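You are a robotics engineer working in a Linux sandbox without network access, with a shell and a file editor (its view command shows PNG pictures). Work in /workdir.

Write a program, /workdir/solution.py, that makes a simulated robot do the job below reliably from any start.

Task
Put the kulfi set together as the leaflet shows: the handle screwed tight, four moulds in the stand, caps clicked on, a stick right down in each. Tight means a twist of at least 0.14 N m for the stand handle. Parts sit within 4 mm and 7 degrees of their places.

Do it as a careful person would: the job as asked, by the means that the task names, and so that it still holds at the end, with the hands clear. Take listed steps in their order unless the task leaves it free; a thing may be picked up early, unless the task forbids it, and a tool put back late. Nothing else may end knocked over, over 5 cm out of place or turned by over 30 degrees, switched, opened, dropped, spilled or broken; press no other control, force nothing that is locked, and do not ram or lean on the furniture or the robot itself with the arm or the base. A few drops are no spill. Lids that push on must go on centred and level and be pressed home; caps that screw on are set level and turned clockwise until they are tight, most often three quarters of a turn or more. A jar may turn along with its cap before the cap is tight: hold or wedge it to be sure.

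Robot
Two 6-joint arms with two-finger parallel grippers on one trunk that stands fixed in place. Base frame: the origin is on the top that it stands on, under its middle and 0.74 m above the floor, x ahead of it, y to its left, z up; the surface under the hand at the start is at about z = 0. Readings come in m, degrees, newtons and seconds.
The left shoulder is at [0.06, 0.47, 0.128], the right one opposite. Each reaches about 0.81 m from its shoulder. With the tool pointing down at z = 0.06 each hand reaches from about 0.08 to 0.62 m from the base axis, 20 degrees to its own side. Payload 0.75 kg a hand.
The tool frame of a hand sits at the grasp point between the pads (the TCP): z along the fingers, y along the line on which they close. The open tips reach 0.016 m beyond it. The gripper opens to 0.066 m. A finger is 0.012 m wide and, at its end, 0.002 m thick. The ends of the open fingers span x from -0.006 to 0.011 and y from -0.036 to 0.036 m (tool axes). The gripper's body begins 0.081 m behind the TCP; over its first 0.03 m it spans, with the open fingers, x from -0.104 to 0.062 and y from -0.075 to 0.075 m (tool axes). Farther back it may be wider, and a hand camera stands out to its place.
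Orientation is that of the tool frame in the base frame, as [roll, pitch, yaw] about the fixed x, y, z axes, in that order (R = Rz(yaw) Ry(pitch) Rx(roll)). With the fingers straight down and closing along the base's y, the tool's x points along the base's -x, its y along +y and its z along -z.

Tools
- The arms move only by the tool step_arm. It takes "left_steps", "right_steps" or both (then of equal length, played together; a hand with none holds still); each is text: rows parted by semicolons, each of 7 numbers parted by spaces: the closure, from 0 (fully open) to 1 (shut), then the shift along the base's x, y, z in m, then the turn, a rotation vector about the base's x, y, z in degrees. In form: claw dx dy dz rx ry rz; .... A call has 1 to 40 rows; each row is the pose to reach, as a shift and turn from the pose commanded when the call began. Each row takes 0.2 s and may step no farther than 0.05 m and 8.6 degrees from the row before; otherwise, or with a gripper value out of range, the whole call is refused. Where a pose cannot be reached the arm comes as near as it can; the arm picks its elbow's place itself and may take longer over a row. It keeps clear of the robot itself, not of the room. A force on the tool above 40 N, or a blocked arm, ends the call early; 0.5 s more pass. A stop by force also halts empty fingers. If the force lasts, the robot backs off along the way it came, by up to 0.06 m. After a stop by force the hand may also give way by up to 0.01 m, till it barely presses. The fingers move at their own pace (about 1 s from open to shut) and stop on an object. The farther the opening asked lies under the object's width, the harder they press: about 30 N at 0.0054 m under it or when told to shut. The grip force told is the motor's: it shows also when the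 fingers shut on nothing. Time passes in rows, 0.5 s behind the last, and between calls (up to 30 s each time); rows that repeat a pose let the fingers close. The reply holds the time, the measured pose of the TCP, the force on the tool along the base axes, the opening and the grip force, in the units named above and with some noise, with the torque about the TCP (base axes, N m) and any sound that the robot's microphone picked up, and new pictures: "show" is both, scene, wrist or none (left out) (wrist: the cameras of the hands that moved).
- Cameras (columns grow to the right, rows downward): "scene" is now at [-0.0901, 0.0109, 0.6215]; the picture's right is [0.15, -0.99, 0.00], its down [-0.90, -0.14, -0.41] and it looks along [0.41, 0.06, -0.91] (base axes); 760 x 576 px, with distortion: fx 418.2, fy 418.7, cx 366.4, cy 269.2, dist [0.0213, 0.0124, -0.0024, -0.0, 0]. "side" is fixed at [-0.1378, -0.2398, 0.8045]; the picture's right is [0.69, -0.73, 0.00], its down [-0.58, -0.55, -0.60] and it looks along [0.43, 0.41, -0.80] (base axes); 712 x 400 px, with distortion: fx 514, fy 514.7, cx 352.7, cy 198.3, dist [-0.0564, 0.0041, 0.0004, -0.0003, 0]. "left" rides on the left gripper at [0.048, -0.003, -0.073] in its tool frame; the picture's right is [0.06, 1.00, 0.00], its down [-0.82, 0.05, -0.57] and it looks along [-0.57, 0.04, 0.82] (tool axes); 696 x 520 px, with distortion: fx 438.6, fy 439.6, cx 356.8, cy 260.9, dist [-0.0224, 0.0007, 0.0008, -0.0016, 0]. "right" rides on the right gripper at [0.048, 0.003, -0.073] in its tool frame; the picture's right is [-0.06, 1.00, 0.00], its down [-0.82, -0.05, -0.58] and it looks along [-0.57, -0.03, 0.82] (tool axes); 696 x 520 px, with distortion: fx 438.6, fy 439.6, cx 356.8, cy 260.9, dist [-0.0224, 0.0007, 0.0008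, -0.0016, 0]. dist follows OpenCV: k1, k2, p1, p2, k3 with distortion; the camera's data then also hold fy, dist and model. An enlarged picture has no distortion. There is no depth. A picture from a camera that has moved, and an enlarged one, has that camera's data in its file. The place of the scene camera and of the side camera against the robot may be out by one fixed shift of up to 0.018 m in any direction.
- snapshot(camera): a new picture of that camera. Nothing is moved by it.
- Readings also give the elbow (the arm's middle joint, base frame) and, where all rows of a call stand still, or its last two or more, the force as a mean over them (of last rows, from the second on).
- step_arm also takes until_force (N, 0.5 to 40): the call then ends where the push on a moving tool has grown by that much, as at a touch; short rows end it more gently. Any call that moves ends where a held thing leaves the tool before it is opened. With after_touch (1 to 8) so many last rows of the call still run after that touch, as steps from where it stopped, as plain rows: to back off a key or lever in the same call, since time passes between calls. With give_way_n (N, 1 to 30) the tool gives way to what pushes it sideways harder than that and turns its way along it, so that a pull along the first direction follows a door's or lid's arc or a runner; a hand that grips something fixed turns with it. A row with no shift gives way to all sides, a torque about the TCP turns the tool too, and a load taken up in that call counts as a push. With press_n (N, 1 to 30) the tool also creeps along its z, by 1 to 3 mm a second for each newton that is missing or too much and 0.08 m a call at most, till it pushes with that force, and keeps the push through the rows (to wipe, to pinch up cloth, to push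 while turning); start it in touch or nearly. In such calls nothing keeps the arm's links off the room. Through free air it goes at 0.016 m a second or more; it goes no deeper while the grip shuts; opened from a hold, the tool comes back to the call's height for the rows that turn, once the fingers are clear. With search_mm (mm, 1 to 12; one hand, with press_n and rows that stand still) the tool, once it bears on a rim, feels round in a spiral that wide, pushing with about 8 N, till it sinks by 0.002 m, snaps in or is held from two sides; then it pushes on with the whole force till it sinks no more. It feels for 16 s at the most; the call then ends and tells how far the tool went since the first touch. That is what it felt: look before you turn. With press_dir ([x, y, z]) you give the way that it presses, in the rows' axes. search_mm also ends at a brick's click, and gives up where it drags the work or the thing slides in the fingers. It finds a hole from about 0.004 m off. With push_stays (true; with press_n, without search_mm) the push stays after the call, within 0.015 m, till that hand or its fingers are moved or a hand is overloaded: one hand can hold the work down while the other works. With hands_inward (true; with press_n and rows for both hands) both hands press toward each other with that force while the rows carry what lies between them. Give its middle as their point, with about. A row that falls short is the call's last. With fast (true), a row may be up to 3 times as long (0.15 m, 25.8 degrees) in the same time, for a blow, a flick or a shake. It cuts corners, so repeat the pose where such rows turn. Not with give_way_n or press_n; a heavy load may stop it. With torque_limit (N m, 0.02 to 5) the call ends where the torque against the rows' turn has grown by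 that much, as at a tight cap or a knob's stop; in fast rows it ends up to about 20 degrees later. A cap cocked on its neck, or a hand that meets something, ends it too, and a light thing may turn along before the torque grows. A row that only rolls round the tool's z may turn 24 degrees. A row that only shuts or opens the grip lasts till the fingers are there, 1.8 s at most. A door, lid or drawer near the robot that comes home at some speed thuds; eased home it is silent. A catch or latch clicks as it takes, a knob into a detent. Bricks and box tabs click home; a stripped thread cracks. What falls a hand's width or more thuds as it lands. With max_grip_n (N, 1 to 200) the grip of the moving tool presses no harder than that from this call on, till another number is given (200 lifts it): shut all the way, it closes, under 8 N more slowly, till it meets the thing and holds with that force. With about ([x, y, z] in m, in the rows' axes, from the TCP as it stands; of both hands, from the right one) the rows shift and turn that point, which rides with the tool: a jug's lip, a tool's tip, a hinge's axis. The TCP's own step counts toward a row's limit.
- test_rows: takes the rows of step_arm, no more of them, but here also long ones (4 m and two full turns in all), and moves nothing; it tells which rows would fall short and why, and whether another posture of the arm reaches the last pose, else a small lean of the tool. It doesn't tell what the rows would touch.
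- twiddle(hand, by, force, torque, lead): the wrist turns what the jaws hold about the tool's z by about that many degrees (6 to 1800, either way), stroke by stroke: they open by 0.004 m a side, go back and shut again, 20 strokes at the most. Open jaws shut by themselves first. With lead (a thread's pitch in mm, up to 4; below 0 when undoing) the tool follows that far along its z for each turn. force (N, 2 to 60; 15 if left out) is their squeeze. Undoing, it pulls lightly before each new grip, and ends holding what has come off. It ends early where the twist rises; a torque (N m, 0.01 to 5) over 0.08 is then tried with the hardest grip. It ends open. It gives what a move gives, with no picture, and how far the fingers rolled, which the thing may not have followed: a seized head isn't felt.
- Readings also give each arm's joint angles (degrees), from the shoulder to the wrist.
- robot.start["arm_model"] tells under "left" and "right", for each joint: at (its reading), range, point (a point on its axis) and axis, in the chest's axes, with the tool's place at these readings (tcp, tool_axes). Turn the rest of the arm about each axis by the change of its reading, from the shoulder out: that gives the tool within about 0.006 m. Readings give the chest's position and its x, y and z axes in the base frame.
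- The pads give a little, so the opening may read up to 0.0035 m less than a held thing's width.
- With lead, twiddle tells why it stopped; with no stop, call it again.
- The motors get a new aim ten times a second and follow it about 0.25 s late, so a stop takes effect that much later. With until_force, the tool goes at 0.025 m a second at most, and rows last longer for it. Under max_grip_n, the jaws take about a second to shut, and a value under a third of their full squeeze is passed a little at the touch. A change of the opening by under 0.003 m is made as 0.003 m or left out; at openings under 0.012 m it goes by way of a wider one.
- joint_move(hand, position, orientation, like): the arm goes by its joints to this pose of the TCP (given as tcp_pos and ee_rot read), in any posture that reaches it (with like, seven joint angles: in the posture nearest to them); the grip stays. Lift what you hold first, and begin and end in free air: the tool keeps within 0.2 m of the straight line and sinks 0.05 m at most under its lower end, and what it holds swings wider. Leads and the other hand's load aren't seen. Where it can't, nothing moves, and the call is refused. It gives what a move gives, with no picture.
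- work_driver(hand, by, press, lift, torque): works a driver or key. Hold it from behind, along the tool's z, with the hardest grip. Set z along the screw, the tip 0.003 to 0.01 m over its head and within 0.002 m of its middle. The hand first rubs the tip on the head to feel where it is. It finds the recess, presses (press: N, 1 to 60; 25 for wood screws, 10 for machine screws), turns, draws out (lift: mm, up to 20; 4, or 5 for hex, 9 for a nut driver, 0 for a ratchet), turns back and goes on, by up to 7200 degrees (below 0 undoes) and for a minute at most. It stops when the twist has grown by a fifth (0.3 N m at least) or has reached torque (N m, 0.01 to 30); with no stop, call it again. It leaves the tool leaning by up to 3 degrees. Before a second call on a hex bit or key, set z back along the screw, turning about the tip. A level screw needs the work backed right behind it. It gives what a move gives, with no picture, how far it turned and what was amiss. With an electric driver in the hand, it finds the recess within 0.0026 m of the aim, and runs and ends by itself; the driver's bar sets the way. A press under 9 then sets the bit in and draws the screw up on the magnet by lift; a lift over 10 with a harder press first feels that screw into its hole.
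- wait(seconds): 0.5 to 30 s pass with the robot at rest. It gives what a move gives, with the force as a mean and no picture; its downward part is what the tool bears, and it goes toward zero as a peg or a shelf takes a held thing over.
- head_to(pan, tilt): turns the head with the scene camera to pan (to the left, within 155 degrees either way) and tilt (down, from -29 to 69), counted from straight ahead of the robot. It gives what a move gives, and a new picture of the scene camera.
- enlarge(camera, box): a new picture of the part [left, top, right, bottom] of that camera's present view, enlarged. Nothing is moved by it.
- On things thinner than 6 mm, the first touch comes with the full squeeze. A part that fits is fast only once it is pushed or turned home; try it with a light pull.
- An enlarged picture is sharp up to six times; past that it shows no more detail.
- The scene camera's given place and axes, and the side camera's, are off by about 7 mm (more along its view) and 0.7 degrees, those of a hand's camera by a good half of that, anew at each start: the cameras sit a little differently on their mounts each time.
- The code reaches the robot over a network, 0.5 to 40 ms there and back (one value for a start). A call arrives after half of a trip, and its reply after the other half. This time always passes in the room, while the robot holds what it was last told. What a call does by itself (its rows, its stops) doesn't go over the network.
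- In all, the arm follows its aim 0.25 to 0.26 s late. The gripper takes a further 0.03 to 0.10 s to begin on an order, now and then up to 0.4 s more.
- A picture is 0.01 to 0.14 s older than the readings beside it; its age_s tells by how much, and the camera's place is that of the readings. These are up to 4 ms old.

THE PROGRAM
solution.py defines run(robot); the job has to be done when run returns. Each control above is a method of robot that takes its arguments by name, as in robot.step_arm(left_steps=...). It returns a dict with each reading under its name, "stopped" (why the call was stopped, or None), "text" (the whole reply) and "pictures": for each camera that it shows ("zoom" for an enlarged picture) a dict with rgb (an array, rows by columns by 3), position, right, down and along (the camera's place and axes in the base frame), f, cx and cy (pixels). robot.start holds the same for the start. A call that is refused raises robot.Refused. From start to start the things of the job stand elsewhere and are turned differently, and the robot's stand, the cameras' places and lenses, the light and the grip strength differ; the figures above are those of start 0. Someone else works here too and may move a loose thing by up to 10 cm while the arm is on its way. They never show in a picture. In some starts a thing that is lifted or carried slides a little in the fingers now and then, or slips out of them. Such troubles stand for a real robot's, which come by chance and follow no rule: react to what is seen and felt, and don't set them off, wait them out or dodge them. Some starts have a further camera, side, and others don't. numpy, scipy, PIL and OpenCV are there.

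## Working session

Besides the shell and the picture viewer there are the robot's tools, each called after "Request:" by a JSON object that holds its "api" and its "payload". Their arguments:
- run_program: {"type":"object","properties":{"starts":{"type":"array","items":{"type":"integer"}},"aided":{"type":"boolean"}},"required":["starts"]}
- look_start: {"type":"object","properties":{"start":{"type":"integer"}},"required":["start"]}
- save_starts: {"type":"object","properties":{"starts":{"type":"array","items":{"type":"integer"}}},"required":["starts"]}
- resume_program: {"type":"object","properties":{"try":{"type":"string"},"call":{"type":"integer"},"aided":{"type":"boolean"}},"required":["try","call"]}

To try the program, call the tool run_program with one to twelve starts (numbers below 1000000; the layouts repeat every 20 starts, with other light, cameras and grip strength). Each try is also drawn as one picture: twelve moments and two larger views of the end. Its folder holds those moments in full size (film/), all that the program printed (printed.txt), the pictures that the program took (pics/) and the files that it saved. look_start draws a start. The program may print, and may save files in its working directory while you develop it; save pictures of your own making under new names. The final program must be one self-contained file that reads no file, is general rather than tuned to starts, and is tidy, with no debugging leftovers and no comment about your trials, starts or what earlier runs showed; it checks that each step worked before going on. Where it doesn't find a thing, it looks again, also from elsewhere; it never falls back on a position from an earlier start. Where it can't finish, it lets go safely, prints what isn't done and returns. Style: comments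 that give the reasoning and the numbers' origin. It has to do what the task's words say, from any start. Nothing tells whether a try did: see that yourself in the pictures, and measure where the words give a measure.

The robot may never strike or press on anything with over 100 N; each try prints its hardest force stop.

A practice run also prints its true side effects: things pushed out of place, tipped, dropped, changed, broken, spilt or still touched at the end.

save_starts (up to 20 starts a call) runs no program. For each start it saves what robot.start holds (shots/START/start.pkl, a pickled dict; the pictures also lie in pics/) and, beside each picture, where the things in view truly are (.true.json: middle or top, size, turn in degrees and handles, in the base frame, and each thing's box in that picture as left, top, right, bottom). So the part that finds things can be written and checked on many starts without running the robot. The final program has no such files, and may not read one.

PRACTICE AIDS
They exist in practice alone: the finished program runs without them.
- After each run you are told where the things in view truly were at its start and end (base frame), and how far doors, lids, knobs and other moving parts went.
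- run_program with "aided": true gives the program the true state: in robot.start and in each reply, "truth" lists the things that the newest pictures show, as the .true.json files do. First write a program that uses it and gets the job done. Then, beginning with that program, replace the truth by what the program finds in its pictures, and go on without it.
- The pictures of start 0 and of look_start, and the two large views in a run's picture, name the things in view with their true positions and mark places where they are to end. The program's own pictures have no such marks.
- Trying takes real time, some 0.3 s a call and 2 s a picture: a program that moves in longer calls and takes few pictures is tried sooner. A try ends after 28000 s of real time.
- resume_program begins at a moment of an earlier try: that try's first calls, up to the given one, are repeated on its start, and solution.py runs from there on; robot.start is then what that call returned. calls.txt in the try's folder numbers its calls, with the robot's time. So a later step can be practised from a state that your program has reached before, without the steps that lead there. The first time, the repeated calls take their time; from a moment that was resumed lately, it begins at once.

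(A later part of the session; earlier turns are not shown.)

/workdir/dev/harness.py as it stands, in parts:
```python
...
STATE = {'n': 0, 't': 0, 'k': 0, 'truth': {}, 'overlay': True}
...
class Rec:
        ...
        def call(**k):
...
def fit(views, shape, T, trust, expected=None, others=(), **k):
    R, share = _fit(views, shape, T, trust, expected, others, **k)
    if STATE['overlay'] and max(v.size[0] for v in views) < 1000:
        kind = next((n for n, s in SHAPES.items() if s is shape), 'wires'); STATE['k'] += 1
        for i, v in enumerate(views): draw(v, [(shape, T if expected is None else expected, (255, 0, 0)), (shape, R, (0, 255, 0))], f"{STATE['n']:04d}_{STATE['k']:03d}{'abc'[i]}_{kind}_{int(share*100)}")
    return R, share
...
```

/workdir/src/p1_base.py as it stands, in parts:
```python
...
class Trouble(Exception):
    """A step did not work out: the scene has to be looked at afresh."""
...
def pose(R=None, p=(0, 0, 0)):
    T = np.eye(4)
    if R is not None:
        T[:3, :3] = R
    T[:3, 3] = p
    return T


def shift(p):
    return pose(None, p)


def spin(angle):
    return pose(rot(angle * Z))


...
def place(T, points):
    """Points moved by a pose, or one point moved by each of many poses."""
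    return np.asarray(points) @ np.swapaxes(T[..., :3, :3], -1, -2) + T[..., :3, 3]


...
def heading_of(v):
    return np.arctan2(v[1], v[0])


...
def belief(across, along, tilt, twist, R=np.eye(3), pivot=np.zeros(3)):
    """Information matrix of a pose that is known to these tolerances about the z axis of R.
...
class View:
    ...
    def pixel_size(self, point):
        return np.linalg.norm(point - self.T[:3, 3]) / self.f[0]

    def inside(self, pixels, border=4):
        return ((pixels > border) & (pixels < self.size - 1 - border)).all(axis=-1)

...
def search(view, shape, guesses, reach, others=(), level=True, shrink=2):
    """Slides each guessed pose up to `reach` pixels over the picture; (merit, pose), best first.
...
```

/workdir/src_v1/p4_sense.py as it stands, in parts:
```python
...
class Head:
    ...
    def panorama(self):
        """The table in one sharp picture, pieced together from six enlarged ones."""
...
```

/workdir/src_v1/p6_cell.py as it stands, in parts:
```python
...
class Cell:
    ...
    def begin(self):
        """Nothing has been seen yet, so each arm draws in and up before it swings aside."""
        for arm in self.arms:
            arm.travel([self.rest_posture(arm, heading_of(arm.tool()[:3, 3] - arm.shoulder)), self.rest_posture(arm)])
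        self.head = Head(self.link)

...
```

View /workdir/m.png

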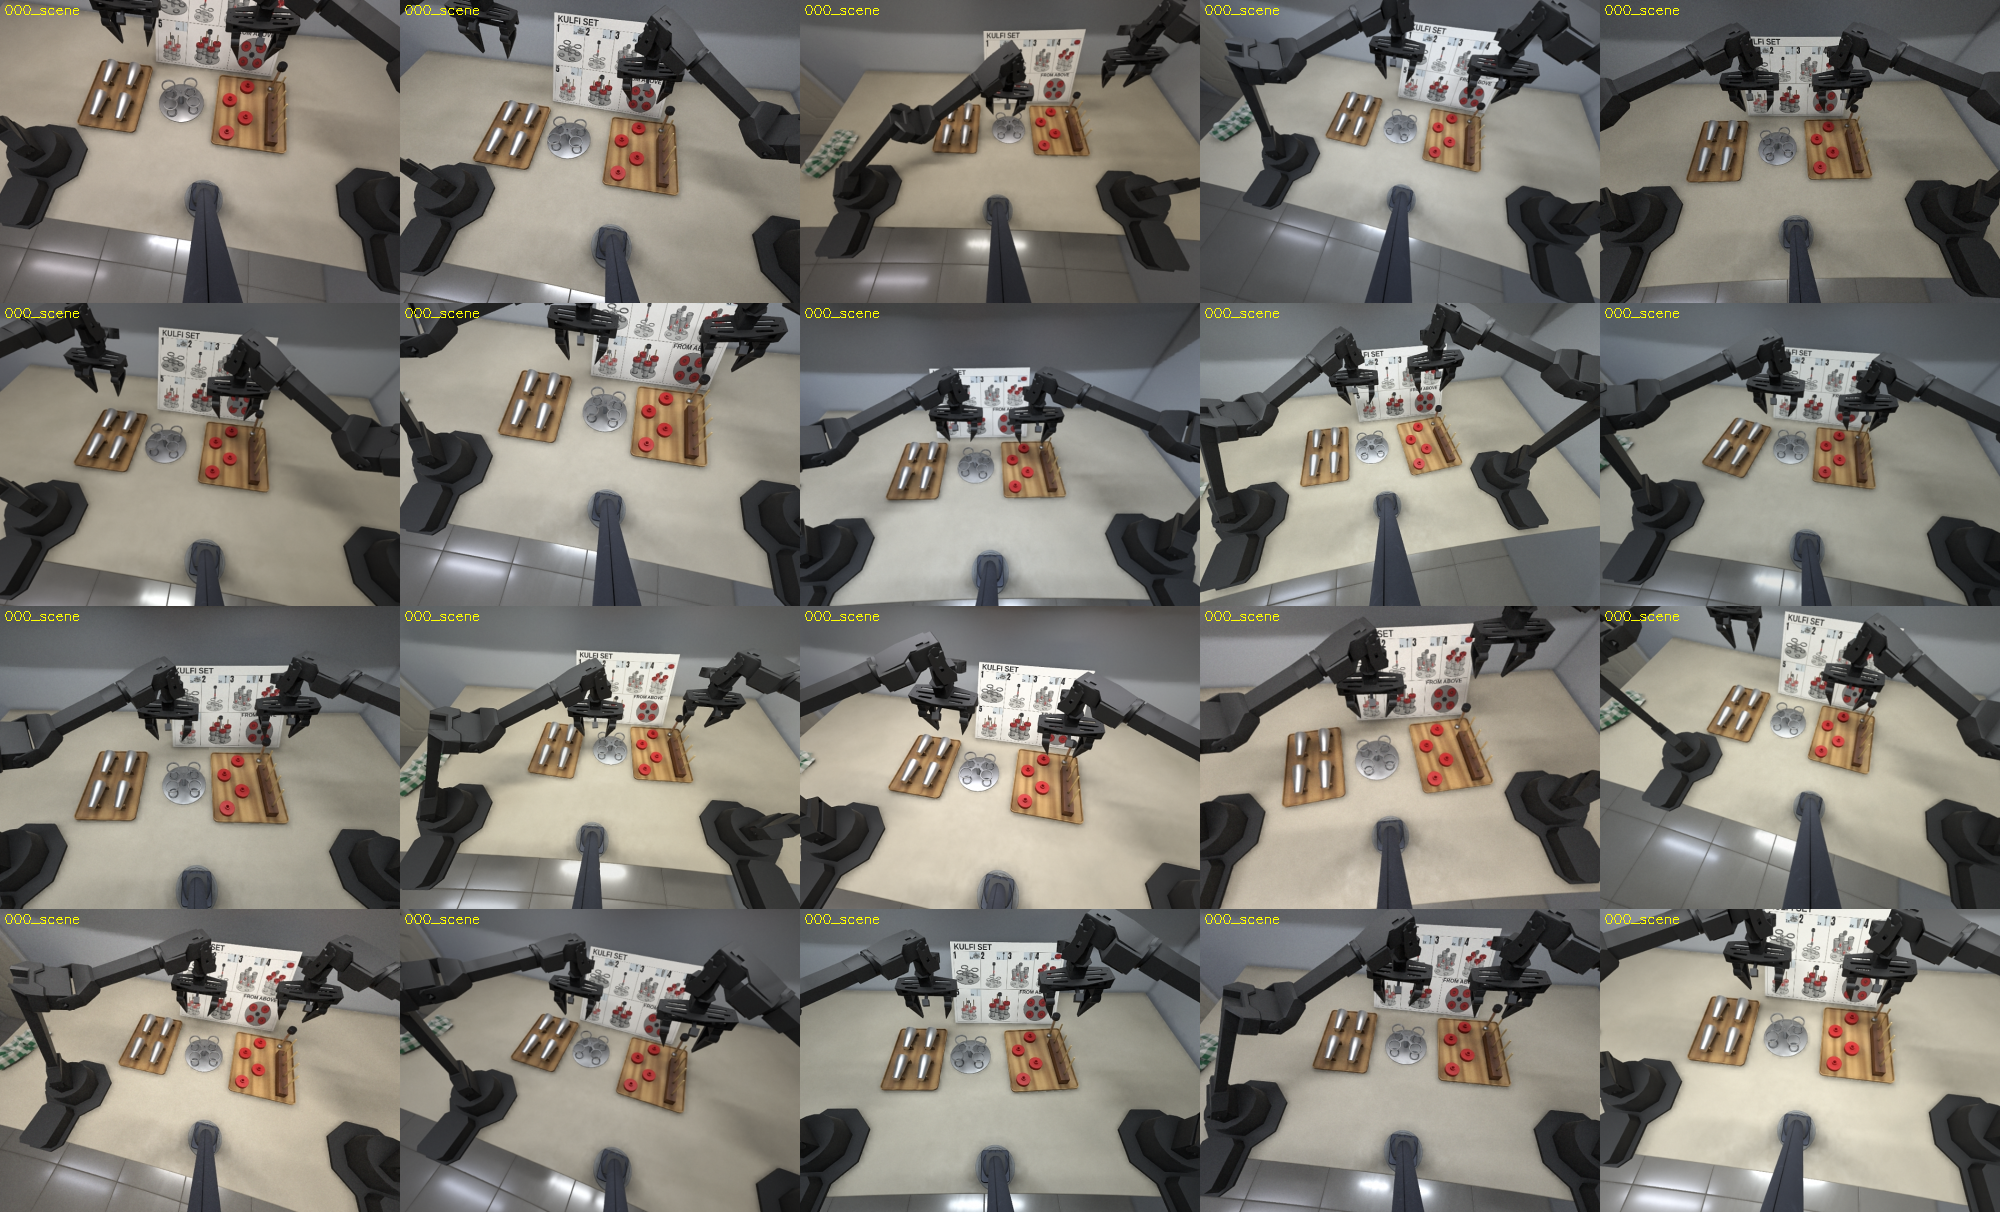

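```bash
cd /workdir && grep -n "LEANING\|TRAY_FLOOR" src_v1/*.py | head; cat > src/p5_find.py <<'EOF'


# ---------------------------------------------------------------------------------------------
# Finding things on the table: colour tells roughly where, edges tell exactly what and how
# ---------------------------------------------------------------------------------------------

def on_table(T):
    """The same place and turn, but level and on the table top."""
    return shift(T[:3, 3] * (1, 1, 0)) @ spin(heading_of(T[:3, 0]))


def lying(height, slope=0):
    """On its side along x, its foot's middle at this height (mm) and its axis rising by the slope."""
    return pose(rot((90 - slope) * DEG * Y), height * MM * Z)


def stands_up(T):
    return abs(T[2, 2]) > 0.95


def each_way(rests, degrees):
    return [spin(a * DEG) @ T for T in rests for a in ([0] if stands_up(T) else degrees)]


GRID = 10 * MM
GROUND = GRID * np.array(list(itertools.product(range(7, 66), range(-60, 61), [0])))    # what the arms can reach
# The ways in which a part can come to rest on a flat top follow from its profile.
RESTS = {'handle': [np.eye(4), lying(9.5, 2.3)], 'mould': [lying(11, 7), np.eye(4), lying(88, -90)],
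         'cap': [np.eye(4), lying(23.8), lying(22, -90)], 'stick': [lying(2.5)]}
LIES = {kind: each_way(rests, range(0, 360, 10)) for kind, rests in RESTS.items()}
LIES['stick'] = each_way(RESTS['stick'], range(0, 180, 4))
LIES['stand'] = [spin(a * DEG) for a in range(0, 360, 10)]
LIES['cap tray'] = LIES['mould tray'] = [spin(a * DEG) for a in range(-32, 33, 4)]
LIES['leaflet'] = each_way([lying(3, 60)], range(-21, 22, 3))
# Each thing's own colour comes first, then those of what it may carry or show inside.
COLOURS = {'cap tray': ('wood', 'red'), 'mould tray': ('wood', 'steel'), 'stand': ('steel', 'red'),
           'handle': ('black',), 'mould': ('steel', 'black'), 'cap': ('red',), 'stick': ('pale',)}


def colour_cues(view, ground):
    """Where the picture has each colour. Judging against the table takes out light and colour cast."""
    table = view.pixels(ground[ground[:, 2] == 0])
    table = table[view.inside(table)].astype(int)
    if len(table) < 20:
        raise Trouble('the table is out of sight')
    red, green, blue = np.moveaxis((view.rgb + 1) / np.median(view.rgb[table[:, 1], table[:, 0]], axis=0), 2, 0)
    cues = {'steel': (blue > 1.07 * red) & (green > 0.3), 'red': red > 1.9 * green, 'black': red < 0.3,
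            'wood': (red > 1.25 * blue) & (red < 1.9 * green),
            'pale': (red > 1.2 * blue) & (red < 1.17 * green) & (green > 0.6)}
    return {colour: cue & ~view.masked for colour, cue in cues.items()}


def places_by_colour(view, shape, rests, ground, cue, count):
    """For each way to rest, the few places where the shape would cover most of the cue."""
    cue = cv2.blur(cue.astype(np.float32), (int(GRID / view.pixel_size(ground.mean(axis=0))) | 1,) * 2)
    skin = shape.skin[np.linspace(0, len(shape.skin) - 1, 23).astype(int)]
    for rest in rests:
        rest = shift(-place(rest, shape.middle) * (1, 1, 0)) @ rest
        pixels = view.pixels(ground[:, None] + place(rest, shape.middle + 0.9 * (skin - shape.middle)))
        cover = cv2.remap(cue, pixels.astype(np.float32), None, cv2.INTER_NEAREST).mean(axis=1)
        for _ in range(count):
            best = cover.argmax()
            if cover[best] > 0.1:
                yield shift(ground[best]) @ rest
            cover[np.linalg.norm(ground - ground[best], axis=1) < 35 * MM] = 0


def recognise(view, shape, T, others=(), across=10 * MM):
    """Fits a thing that rests about as T says: its height and slope hold, its place and turn less."""
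    trust = belief(across, 3 * MM, 2 * DEG, 8 * DEG, pivot=T[:3, :3] @ shape.middle)
    return fit([view], shape, T, trust, others=others, blurs=(6, 4, 3, 2, 1.5, 1))


def find(view, shape, guesses, reach, others, count):
    """Slides the guesses up to `reach` and fits the likeliest: (pose, share), best first."""
    if not guesses:
        return []
    reach = reach / view.pixel_size(np.mean(guesses, axis=0)[:3, 3])
    found, tried = [], []
    for _, T in search(view, shape, guesses, reach, others, shrink=4 if shape.size > 120 * MM else 2):
        middle = place(T, shape.middle)
        if sum(np.linalg.norm(middle - other) < 25 * MM for other in tried) < 4 and len(tried) < 4 * count + 8:
            tried.append(middle)
            found.append(recognise(view, shape, T, others))
    return sorted(found, key=lambda item: -item[1])
EOF
cat > solution.py <<'EOF'
import sys; sys.path.insert(0, '/workdir/dev')
import harness as H
from harness import *
def run(robot):
    robot = Rec(robot); c = Cell(robot); c.begin(); c.head.panorama()
    pickle.dump({k: v for k, v in c.link.reading.items() if k != 'pictures'}, open('parked.pkl', 'wb'))
    c.link.call('snapshot', camera='scene'); pickle.dump(STATE['truth'], open('truth.pkl', 'wb'))
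EOF
cd dev && python3 -c "import harness"
```

```text
src_v1/p1_base.py:228:LEANING = pose(rot(30 * DEG * Y))
src_v1/p1_base.py:229:LEAFLET_LINES = Wires(place(LEANING, [[(0, y, low), (0, y, high)] for y, low, high in (
src_v1/p3_room.py:7:TRAY_FLOOR = 4 * MM
src_v1/p3_room.py:36:        nearest = points[..., 2] - TRAY_FLOOR
src_v1/p5_find.py:23:UPRIGHT = shift(TRAY_FLOOR * Z)
src_v1/p6_cell.py:45:        room.fixtures['leaflet'] = leaflet @ LEANING @ shift([0.02, 0, 0.15]), np.array([0.022, 0.212, 0.155])
```

Request:
{"api": "run_program", "payload": {"starts": [1,2,8,11,13,16,17,18], "aided": true}}

```text
start 1: the program ran to its end; ended at 11 s after 10 calls; force stops 0; side effects: none; picture: runs/018_start1/film.png
truly, at the start (base frame, m): kulfi stand middle [0.315, 0.189, 0.032], turned -89.0 degrees; kulfi mould middle [0.246, 0.425, 0.03], turned -90.0 degrees; kulfi stick middle [0.212, -0.13, 0.072], turned -89.0 degrees; kulfi mould middle [0.246, 0.345, 0.03], turned -90.0 degrees; kulfi stick middle [0.256, -0.131, 0.072], turned -89.0 degrees; kulfi mould middle [0.374, 0.425, 0.03], turned -90.0 degrees; kulfi stick middle [0.3, -0.129, 0.072], turned -89.0 degrees; kulfi mould middle [0.374, 0.345, 0.03], turned -90.0 degrees; kulfi stick middle [0.347, -0.129, 0.072], turned -89.0 degrees; mould cap middle [0.212, 0.005, 0.015], turned -89.0 degrees; mould cap middle [0.275, -0.049, 0.015], turned -89.0 degrees; mould cap middle [0.336, 0.006, 0.015], turned -89.0 degrees; mould cap middle [0.399, -0.048, 0.015], turned -89.0 degrees; stand handle middle [0.405, -0.128, 0.065], turned -89.0 degrees; cap tray middle [0.306, -0.064, 0.018], turned -89.0 degrees; kulfi leaflet middle [0.568, 0.081, 0.133], turned -93.0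 degrees
truly, at the end (base frame, m): kulfi stand middle [0.315, 0.189, 0.032], turned -89.0 degrees; kulfi mould middle [0.246, 0.425, 0.03], turned -90.0 degrees; kulfi stick middle [0.212, -0.13, 0.072], turned -89.0 degrees; kulfi mould middle [0.246, 0.345, 0.03], turned -90.0 degrees; kulfi stick middle [0.256, -0.131, 0.072], turned -89.0 degrees; kulfi mould middle [0.374, 0.425, 0.03], turned -90.0 degrees; kulfi stick middle [0.3, -0.129, 0.072], turned -89.0 degrees; kulfi mould middle [0.374, 0.345, 0.03], turned -90.0 degrees; kulfi stick middle [0.347, -0.129, 0.072], turned -89.0 degrees; mould cap middle [0.212, 0.005, 0.015], turned -89.0 degrees; mould cap middle [0.275, -0.049, 0.015], turned -89.0 degrees; mould cap middle [0.336, 0.006, 0.015], turned -89.0 degrees; mould cap middle [0.399, -0.048, 0.015], turned -89.0 degrees; stand handle middle [0.405, -0.128, 0.065], turned -89.0 degrees; mould tray middle [0.31, 0.385, 0.013], turned -90.0 degrees

start 2: the program ran to its end; ended at 11 s after 10 calls; force stops 0; side effects: none; picture: runs/018_start2/film.png
truly, at the start (base frame, m): kulfi stand middle [0.355, -0.046, 0.032], turned -87.0 degrees; kulfi mould middle [0.296, 0.225, 0.03], turned -90.0 degrees; kulfi stick middle [0.265, -0.33, 0.072], turned -90.0 degrees; kulfi mould middle [0.296, 0.145, 0.03], turned -90.0 degrees; kulfi stick middle [0.309, -0.332, 0.072], turned -90.0 degrees; kulfi mould middle [0.424, 0.225, 0.03], turned -90.0 degrees; kulfi stick middle [0.353, -0.33, 0.072], turned -90.0 degrees; kulfi mould middle [0.424, 0.145, 0.03], turned -90.0 degrees; kulfi stick middle [0.4, -0.33, 0.072], turned -90.0 degrees; mould cap middle [0.267, -0.195, 0.015], turned -90.0 degrees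; mould cap middle [0.329, -0.25, 0.015], turned -90.0 degrees; mould cap middle [0.391, -0.195, 0.015], turned -90.0 degrees; mould cap middle [0.453, -0.25, 0.015], turned -90.0 degrees; stand handle middle [0.458, -0.33, 0.065], turned -90.0 degrees; cap tray middle [0.36, -0.265, 0.018], turned -90.0 degrees; mould tray middle [0.36, 0.185, 0.013], turned -90.0 degrees
truly, at the end (base frame, m): kulfi stand middle [0.355, -0.046, 0.032], turned -87.0 degrees; kulfi mould middle [0.296, 0.225, 0.03], turned -90.0 degrees; kulfi stick middle [0.265, -0.33, 0.072], turned -90.0 degrees; kulfi mould middle [0.296, 0.145, 0.03], turned -90.0 degrees; kulfi stick middle [0.309, -0.332, 0.072], turned -90.0 degrees; kulfi mould middle [0.424, 0.225, 0.03], turned -90.0 degrees; kulfi stick middle [0.353, -0.33, 0.072], turned -90.0 degrees; kulfi mould middle [0.424, 0.145, 0.03], turned -90.0 degrees; kulfi stick middle [0.4, -0.33, 0.072], turned -90.0 degrees; mould cap middle [0.267, -0.195, 0.015], turned -90.0 degrees; mould cap middle [0.329, -0.25, 0.015], turned -90.0 degrees; mould cap middle [0.391, -0.195, 0.015], turned -90.0 degrees; mould cap middle [0.453, -0.25, 0.015], turned -90.0 degrees; stand handle middle [0.458, -0.33, 0.065], turned -90.0 degrees; roti cloth middle [0.206, 0.681, 0.013], its own corners [[0.13, 0.686, 0.001], [0.206, 0.728, 0.001], [0.332, 0.732, 0.001], [0.219, 0.63, 0.001]], 30% lying open; cap tray middle [0.36, -0.265, 0.018], turned -90.0 degrees

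start 8: the program crashed; ended at 0 s after 1 calls; force stops 0; side effects: none; picture: runs/018_start8/film.png
truly, at the start (base frame, m): kulfi stand middle [0.26, 0.037, 0.032], turned -90.0 degrees; kulfi mould middle [0.196, 0.275, 0.03], turned -90.0 degrees; kulfi stick middle [0.159, -0.291, 0.072], turned -86.0 degrees; kulfi mould middle [0.196, 0.195, 0.03], turned -90.0 degrees; kulfi stick middle [0.203, -0.289, 0.072], turned -85.0 degrees; kulfi mould middle [0.324, 0.275, 0.03], turned -90.0 degrees; kulfi stick middle [0.246, -0.284, 0.072], turned -86.0 degrees; kulfi mould middle [0.324, 0.195, 0.03], turned -90.0 degrees; kulfi stick middle [0.293, -0.28, 0.072], turned -86.0 degrees; mould cap middle [0.15, -0.156, 0.015], turned -86.0 degrees; mould cap middle [0.216, -0.206, 0.015], turned -86.0 degrees; mould cap middle [0.274, -0.146, 0.015], turned -86.0 degrees; mould cap middle [0.34, -0.196, 0.015], turned -86.0 degrees; stand handle middle [0.351, -0.275, 0.065], turned -86.0 degrees; kulfi leaflet middle [0.513, -0.124, 0.133], turned -91.0 degrees; cap tray middle [0.248, -0.218, 0.018], turned -86.0 degrees
truly, at the end (base frame, m): kulfi stand middle [0.26, 0.037, 0.032], turned -90.0 degrees; kulfi mould middle [0.196, 0.275, 0.03], turned -90.0 degrees; kulfi stick middle [0.159, -0.291, 0.072], turned -86.0 degrees; kulfi mould middle [0.196, 0.195, 0.03], turned -90.0 degrees; kulfi stick middle [0.203, -0.289, 0.072], turned -85.0 degrees; kulfi mould middle [0.324, 0.275, 0.03], turned -90.0 degrees; kulfi stick middle [0.246, -0.284, 0.072], turned -86.0 degrees; kulfi mould middle [0.324, 0.195, 0.03], turned -90.0 degrees; kulfi stick middle [0.293, -0.28, 0.072], turned -86.0 degrees; mould cap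 middle [0.15, -0.156, 0.015], turned -86.0 degrees; mould cap middle [0.216, -0.206, 0.015], turned -86.0 degrees; mould cap middle [0.274, -0.146, 0.015], turned -86.0 degrees; mould cap middle [0.34, -0.196, 0.015], turned -86.0 degrees; stand handle middle [0.351, -0.275, 0.065], turned -86.0 degrees; kulfi leaflet middle [0.513, -0.124, 0.133], turned -91.0 degrees; cap tray middle [0.248, -0.218, 0.018], turned -86.0 degrees
Traceback (most recent call last):
  File "/workdir/src/p2_arm.py", line 299, in call
    reply = getattr(self.robot, control)(**arguments)
  File "/workdir/dev/harness.py", line 17, in call
    r = getattr(s.r, name)(**k); STATE['n'] += 1; STATE['t'] = r.get('time_s', STATE['t'])
Refused: -0.001515 is not a number from 0 to 1

The above exception was the direct cause of the following exception:

Traceback (most recent call last):
  File "solution.py", line 5, in run
    robot = Rec(robot); c = Cell(robot); c.begin(); c.head.panorama()
                                         ~~~~~~~^^
  File "/workdir/src/p6_cell.py", line 36, in begin
    arm.travel([self.rest_posture(arm, heading_of(arm.tool()[:3, 3] - arm.shoulder)), self.rest_posture(arm)])
    ~~~~~~~~~~^^^^^^^^^^^^^^^^^^^^^^^^^^^^^^^^^^^^^^^^^^^^^^^^^^^^^^^^^^^^^^^^^^^^^^^^^^^^^^^^^^^^^^^^^^^^^^^^
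  File "/workdir/src/p2_arm.py", line 239, in travel
    self.follow(path)
    ~~~~~~~~~~~^^^^^^
  File "/workdir/src/p2_arm.py", line 219, in follow
    reply = self.send(np.array(path), np.array(leads), **options)
  File "/workdir/src/p2_arm.py", line 203, in send
    reply = self.link.call('step_arm', **{self.side + '_steps': text}, **options)
  File "/workdir/src/p2_arm.py", line 301, in call
    raise Trouble(f'{control} was refused: {refusal}') from refusal
harness.Trouble: step_arm was refused: -0.001515 is not a number from 0 to 1

start 11: the program crashed; ended at 0 s after 1 calls; force stops 0; side effects: none; picture: runs/018_start11/film.png
truly, at the start (base frame, m): kulfi stand middle [0.36, -0.056, 0.032], turned -90.0 degrees; kulfi mould middle [0.292, 0.217, 0.03], turned -95.0 degrees; kulfi stick middle [0.265, -0.33, 0.072], turned -90.0 degrees; kulfi mould middle [0.285, 0.137, 0.03], turned -95.0 degrees; kulfi stick middle [0.31, -0.332, 0.072], turned -90.0 degrees; kulfi mould middle [0.42, 0.206, 0.03], turned -95.0 degrees; kulfi stick middle [0.353, -0.33, 0.072], turned -90.0 degrees; kulfi mould middle [0.412, 0.126, 0.03], turned -95.0 degrees; kulfi stick middle [0.4, -0.33, 0.072], turned -90.0 degrees; mould cap middle [0.267, -0.195, 0.015], turned -90.0 degrees; mould cap middle [0.329, -0.25, 0.015], turned -90.0 degrees; mould cap middle [0.391, -0.195, 0.015], turned -90.0 degrees; mould cap middle [0.453, -0.25, 0.015], turned -90.0 degrees; stand handle middle [0.458, -0.33, 0.065], turned -90.0 degrees; cap tray middle [0.36, -0.265, 0.018], turned -90.0 degrees; mould tray middle [0.352, 0.171, 0.013], turned -95.0 degrees
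truly, at the end (base frame, m): kulfi stand middle [0.36, -0.056, 0.032], turned -90.0 degrees; kulfi mould middle [0.292, 0.217, 0.03], turned -95.0 degrees; kulfi stick middle [0.265, -0.33, 0.072], turned -90.0 degrees; kulfi mould middle [0.285, 0.137, 0.03], turned -95.0 degrees; kulfi stick middle [0.31, -0.332, 0.072], turned -90.0 degrees; kulfi mould middle [0.42, 0.206, 0.03], turned -95.0 degrees; kulfi stick middle [0.353, -0.33, 0.072], turned -90.0 degrees; kulfi mould middle [0.412, 0.126, 0.03], turned -95.0 degrees; kulfi stick middle [0.4, -0.33, 0.072], turned -90.0 degrees; mould cap middle [0.267, -0.195, 0.015], turned -90.0 degrees; mould cap middle [0.329, -0.25, 0.015], turned -90.0 degrees; mould cap middle [0.391, -0.195, 0.015], turned -90.0 degrees; mould cap middle [0.453, -0.25, 0.015], turned -90.0 degrees; stand handle middle [0.458, -0.33, 0.065], turned -90.0 degrees; cap tray middle [0.36, -0.265, 0.018], turned -90.0 degrees; mould tray middle [0.352, 0.171, 0.013], turned -95.0 degrees
Traceback (most recent call last):
  File "/workdir/src/p2_arm.py", line 299, in call
    reply = getattr(self.robot, control)(**arguments)
  File "/workdir/dev/harness.py", line 17, in call
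    r = getattr(s.r, name)(**k); STATE['n'] += 1; STATE['t'] = r.get('time_s', STATE['t'])
Refused: -0.001515 is not a number from 0 to 1

The above exception was the direct cause of the following exception:

Traceback (most recent call last):
  File "solution.py", line 5, in run
    robot = Rec(robot); c = Cell(robot); c.begin(); c.head.panorama()
                                         ~~~~~~~^^
  File "/workdir/src/p6_cell.py", line 36, in begin
    arm.travel([self.rest_posture(arm, heading_of(arm.tool()[:3, 3] - arm.shoulder)), self.rest_posture(arm)])
    ~~~~~~~~~~^^^^^^^^^^^^^^^^^^^^^^^^^^^^^^^^^^^^^^^^^^^^^^^^^^^^^^^^^^^^^^^^^^^^^^^^^^^^^^^^^^^^^^^^^^^^^^^^
  File "/workdir/src/p2_arm.py", line 239, in travel
    self.follow(path)
    ~~~~~~~~~~~^^^^^^
  File "/workdir/src/p2_arm.py", line 219, in follow
    reply = self.send(np.array(path), np.array(leads), **options)
  File "/workdir/src/p2_arm.py", line 203, in send
    reply = self.link.call('step_arm', **{self.side + '_steps': text}, **options)
  File "/workdir/src/p2_arm.py", line 301, in call
    raise Trouble(f'{control} was refused: {refusal}') from refusal
harness.Trouble: step_arm was refused: -0.001515 is not a number from 0 to 1

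start 13: the program ran to its end; ended at 12 s after 10 calls; force stops 0; side effects: none; picture: runs/018_start13/film.png
truly, at the start (base frame, m): kulfi stand middle [0.251, 0.028, 0.032], turned -80.0 degrees; kulfi mould middle [0.184, 0.273, 0.03], turned -84.0 degrees; kulfi stick middle [0.167, -0.29, 0.072], turned -86.0 degrees; kulfi mould middle [0.193, 0.193, 0.03], turned -84.0 degrees; kulfi stick middle [0.211, -0.289, 0.072], turned -86.0 degrees; kulfi mould middle [0.311, 0.287, 0.03], turned -84.0 degrees; kulfi stick middle [0.255, -0.285, 0.072], turned -86.0 degrees; kulfi mould middle [0.32, 0.207, 0.03], turned -84.0 degrees; kulfi stick middle [0.301, -0.282, 0.072], turned -87.0 degrees; mould cap middle [0.16, -0.156, 0.015], turned -86.0 degrees; mould cap middle [0.226, -0.207, 0.015], turned -86.0 degrees; mould cap middle [0.284, -0.148, 0.015], turned -86.0 degrees; mould cap middle [0.349, -0.199, 0.015], turned -86.0 degrees; stand handle middle [0.359, -0.279, 0.065], turned -86.0 degrees; kulfi leaflet middle [0.518, -0.113, 0.133], turned -91.0 degrees; cap tray middle [0.258, -0.22, 0.018], turned -86.0 degrees
truly, at the end (base frame, m): kulfi stand middle [0.251, 0.028, 0.032], turned -80.0 degrees; kulfi mould middle [0.184, 0.273, 0.03], turned -84.0 degrees; kulfi stick middle [0.167, -0.29, 0.072], turned -86.0 degrees; kulfi mould middle [0.193, 0.193, 0.03], turned -84.0 degrees; kulfi stick middle [0.211, -0.289, 0.072], turned -86.0 degrees; kulfi mould middle [0.311, 0.287, 0.03], turned -84.0 degrees; kulfi stick middle [0.255, -0.285, 0.072], turned -86.0 degrees; kulfi mould middle [0.32, 0.207, 0.03], turned -84.0 degrees; kulfi stick middle [0.301, -0.282, 0.072], turned -87.0 degrees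; mould cap middle [0.16, -0.156, 0.015], turned -86.0 degrees; mould cap middle [0.226, -0.207, 0.015], turned -86.0 degrees; mould cap middle [0.284, -0.148, 0.015], turned -86.0 degrees; mould cap middle [0.349, -0.199, 0.015], turned -86.0 degrees; stand handle middle [0.359, -0.279, 0.065], turned -86.0 degrees; roti cloth middle [0.106, 0.731, 0.013], its own corners [[0.03, 0.736, 0.001], [0.106, 0.778, 0.001], [0.232, 0.782, 0.001], [0.119, 0.68, 0.001]], 30% lying open; cap tray middle [0.258, -0.22, 0.018], turned -86.0 degrees

start 16: the program ran to its end; ended at 12 s after 10 calls; force stops 0; side effects: none; picture: runs/018_start16/film.png
truly, at the start (base frame, m): kulfi stand middle [0.366, 0.19, 0.032], turned -93.0 degrees; kulfi mould middle [0.296, 0.425, 0.03], turned -90.0 degrees; kulfi stick middle [0.265, -0.13, 0.072], turned -90.0 degrees; kulfi mould middle [0.296, 0.345, 0.03], turned -90.0 degrees; kulfi stick middle [0.309, -0.132, 0.072], turned -90.0 degrees; kulfi mould middle [0.424, 0.425, 0.03], turned -90.0 degrees; kulfi stick middle [0.353, -0.13, 0.072], turned -90.0 degrees; kulfi mould middle [0.424, 0.345, 0.03], turned -90.0 degrees; kulfi stick middle [0.4, -0.13, 0.072], turned -90.0 degrees; mould cap middle [0.267, 0.005, 0.015], turned -90.0 degrees; mould cap middle [0.329, -0.05, 0.015], turned -90.0 degrees; mould cap middle [0.391, 0.005, 0.015], turned -90.0 degrees; mould cap middle [0.453, -0.05, 0.015], turned -90.0 degrees; stand handle middle [0.458, -0.13, 0.065], turned -90.0 degrees; mould tray middle [0.36, 0.385, 0.013], turned -90.0 degrees; cap tray middle [0.36, -0.065, 0.018], turned -90.0 degrees
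truly, at the end (base frame, m): kulfi stand middle [0.366, 0.19, 0.032], turned -93.0 degrees; kulfi mould middle [0.296, 0.425, 0.03], turned -90.0 degrees; kulfi stick middle [0.265, -0.13, 0.072], turned -90.0 degrees; kulfi mould middle [0.296, 0.345, 0.03], turned -90.0 degrees; kulfi stick middle [0.309, -0.132, 0.072], turned -90.0 degrees; kulfi mould middle [0.424, 0.425, 0.03], turned -90.0 degrees; kulfi stick middle [0.353, -0.13, 0.072], turned -90.0 degrees; kulfi mould middle [0.424, 0.345, 0.03], turned -90.0 degrees; kulfi stick middle [0.4, -0.13, 0.072], turned -90.0 degrees; mould cap middle [0.267, 0.005, 0.015], turned -90.0 degrees; mould cap middle [0.329, -0.05, 0.015], turned -90.0 degrees; mould cap middle [0.391, 0.005, 0.015], turned -90.0 degrees; mould cap middle [0.453, -0.05, 0.015], turned -90.0 degrees; stand handle middle [0.458, -0.13, 0.065], turned -90.0 degrees; mould tray middle [0.36, 0.385, 0.013], turned -90.0 degrees; roti cloth middle [0.206, 0.881, 0.013], its own corners [[0.13, 0.886, 0.001], [0.206, 0.928, 0.001], [0.332, 0.932, 0.001], [0.219, 0.83, 0.001]], 30% lying open

start 17: the program ran to its end; ended at 11 s after 10 calls; force stops 0; side effects: none; picture: runs/018_start17/film.png
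truly, at the start (base frame, m): kulfi stand middle [0.366, 0.089, 0.032], turned -94.0 degrees; kulfi mould middle [0.296, 0.325, 0.03], turned -90.0 degrees; kulfi stick middle [0.27, -0.234, 0.072], turned -86.0 degrees; kulfi mould middle [0.296, 0.245, 0.03], turned -90.0 degrees; kulfi stick middle [0.314, -0.233, 0.072], turned -86.0 degrees; kulfi mould middle [0.424, 0.325, 0.03], turned -90.0 degrees; kulfi stick middle [0.358, -0.228, 0.072], turned -86.0 degrees; kulfi mould middle [0.424, 0.245, 0.03], turned -90.0 degrees; kulfi stick middle [0.405, -0.225, 0.072], turned -86.0 degrees; mould cap middle [0.263, -0.099, 0.015], turned -86.0 degrees; mould cap middle [0.329, -0.15, 0.015], turned -86.0 degrees; mould cap middle [0.387, -0.091, 0.015], turned -86.0 degrees; mould cap middle [0.452, -0.142, 0.015], turned -86.0 degrees; stand handle middle [0.463, -0.222, 0.065], turned -86.0 degrees; mould tray middle [0.36, 0.285, 0.013], turned -90.0 degrees; cap tray middle [0.361, -0.163, 0.018], turned -86.0 degrees
truly, at the end (base frame, m): kulfi stand middle [0.366, 0.089, 0.032], turned -94.0 degrees; kulfi mould middle [0.296, 0.325, 0.03], turned -90.0 degrees; kulfi stick middle [0.27, -0.234, 0.072], turned -86.0 degrees; kulfi mould middle [0.296, 0.245, 0.03], turned -90.0 degrees; kulfi stick middle [0.314, -0.233, 0.072], turned -86.0 degrees; kulfi mould middle [0.424, 0.325, 0.03], turned -90.0 degrees; kulfi stick middle [0.358, -0.228, 0.072], turned -86.0 degrees; kulfi mould middle [0.424, 0.245, 0.03], turned -90.0 degrees; kulfi stick middle [0.405, -0.225, 0.072], turned -86.0 degrees; mould cap middle [0.263, -0.099, 0.015], turned -86.0 degrees; mould cap middle [0.329, -0.15, 0.015], turned -86.0 degrees; mould cap middle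 [0.387, -0.091, 0.015], turned -86.0 degrees; mould cap middle [0.452, -0.142, 0.015], turned -86.0 degrees; stand handle middle [0.463, -0.222, 0.065], turned -86.0 degrees; roti cloth middle [0.206, 0.781, 0.013], its own corners [[0.13, 0.786, 0.001], [0.206, 0.828, 0.001], [0.332, 0.832, 0.001], [0.219, 0.731, 0.001]], 30% lying open; mould tray middle [0.36, 0.285, 0.013], turned -90.0 degrees

start 18: the program ran to its end; ended at 12 s after 10 calls; force stops 0; side effects: none; picture: runs/018_start18/film.png
truly, at the start (base frame, m): kulfi stand middle [0.351, 0.016, 0.032], turned -95.0 degrees; kulfi mould middle [0.296, 0.275, 0.03], turned -90.0 degrees; kulfi stick middle [0.265, -0.28, 0.072], turned -90.0 degrees; kulfi mould middle [0.296, 0.195, 0.03], turned -90.0 degrees; kulfi stick middle [0.31, -0.282, 0.072], turned -90.0 degrees; kulfi mould middle [0.424, 0.275, 0.03], turned -90.0 degrees; kulfi stick middle [0.353, -0.28, 0.072], turned -90.0 degrees; kulfi mould middle [0.424, 0.195, 0.03], turned -90.0 degrees; kulfi stick middle [0.4, -0.28, 0.072], turned -90.0 degrees; mould cap middle [0.267, -0.145, 0.015], turned -90.0 degrees; mould cap middle [0.329, -0.2, 0.015], turned -90.0 degrees; mould cap middle [0.391, -0.145, 0.015], turned -90.0 degrees; mould cap middle [0.453, -0.2, 0.015], turned -90.0 degrees; stand handle middle [0.458, -0.28, 0.065], turned -90.0 degrees; cap tray middle [0.36, -0.215, 0.018], turned -90.0 degrees; mould tray middle [0.36, 0.235, 0.013], turned -90.0 degrees
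truly, at the end (base frame, m): kulfi stand middle [0.351, 0.016, 0.032], turned -95.0 degrees; kulfi mould middle [0.296, 0.275, 0.03], turned -90.0 degrees; kulfi stick middle [0.265, -0.28, 0.072], turned -90.0 degrees; kulfi mould middle [0.296, 0.195, 0.03], turned -90.0 degrees; kulfi stick middle [0.31, -0.282, 0.072], turned -90.0 degrees; kulfi mould middle [0.424, 0.275, 0.03], turned -90.0 degrees; kulfi stick middle [0.353, -0.28, 0.072], turned -90.0 degrees; kulfi mould middle [0.424, 0.195, 0.03], turned -90.0 degrees; kulfi stick middle [0.4, -0.28, 0.072], turned -90.0 degrees; mould cap middle [0.267, -0.145, 0.015], turned -90.0 degrees; mould cap middle [0.329, -0.2, 0.015], turned -90.0 degrees; mould cap middle [0.391, -0.145, 0.015], turned -90.0 degrees; mould cap middle [0.453, -0.2, 0.015], turned -90.0 degrees; stand handle middle [0.458, -0.28, 0.065], turned -90.0 degrees; roti cloth middle [0.206, 0.731, 0.013], its own corners [[0.13, 0.736, 0.001], [0.206, 0.778, 0.001], [0.332, 0.782, 0.001], [0.219, 0.681, 0.001]], 30% lying open; cap tray middle [0.36, -0.215, 0.018], turned -90.0 degrees
```

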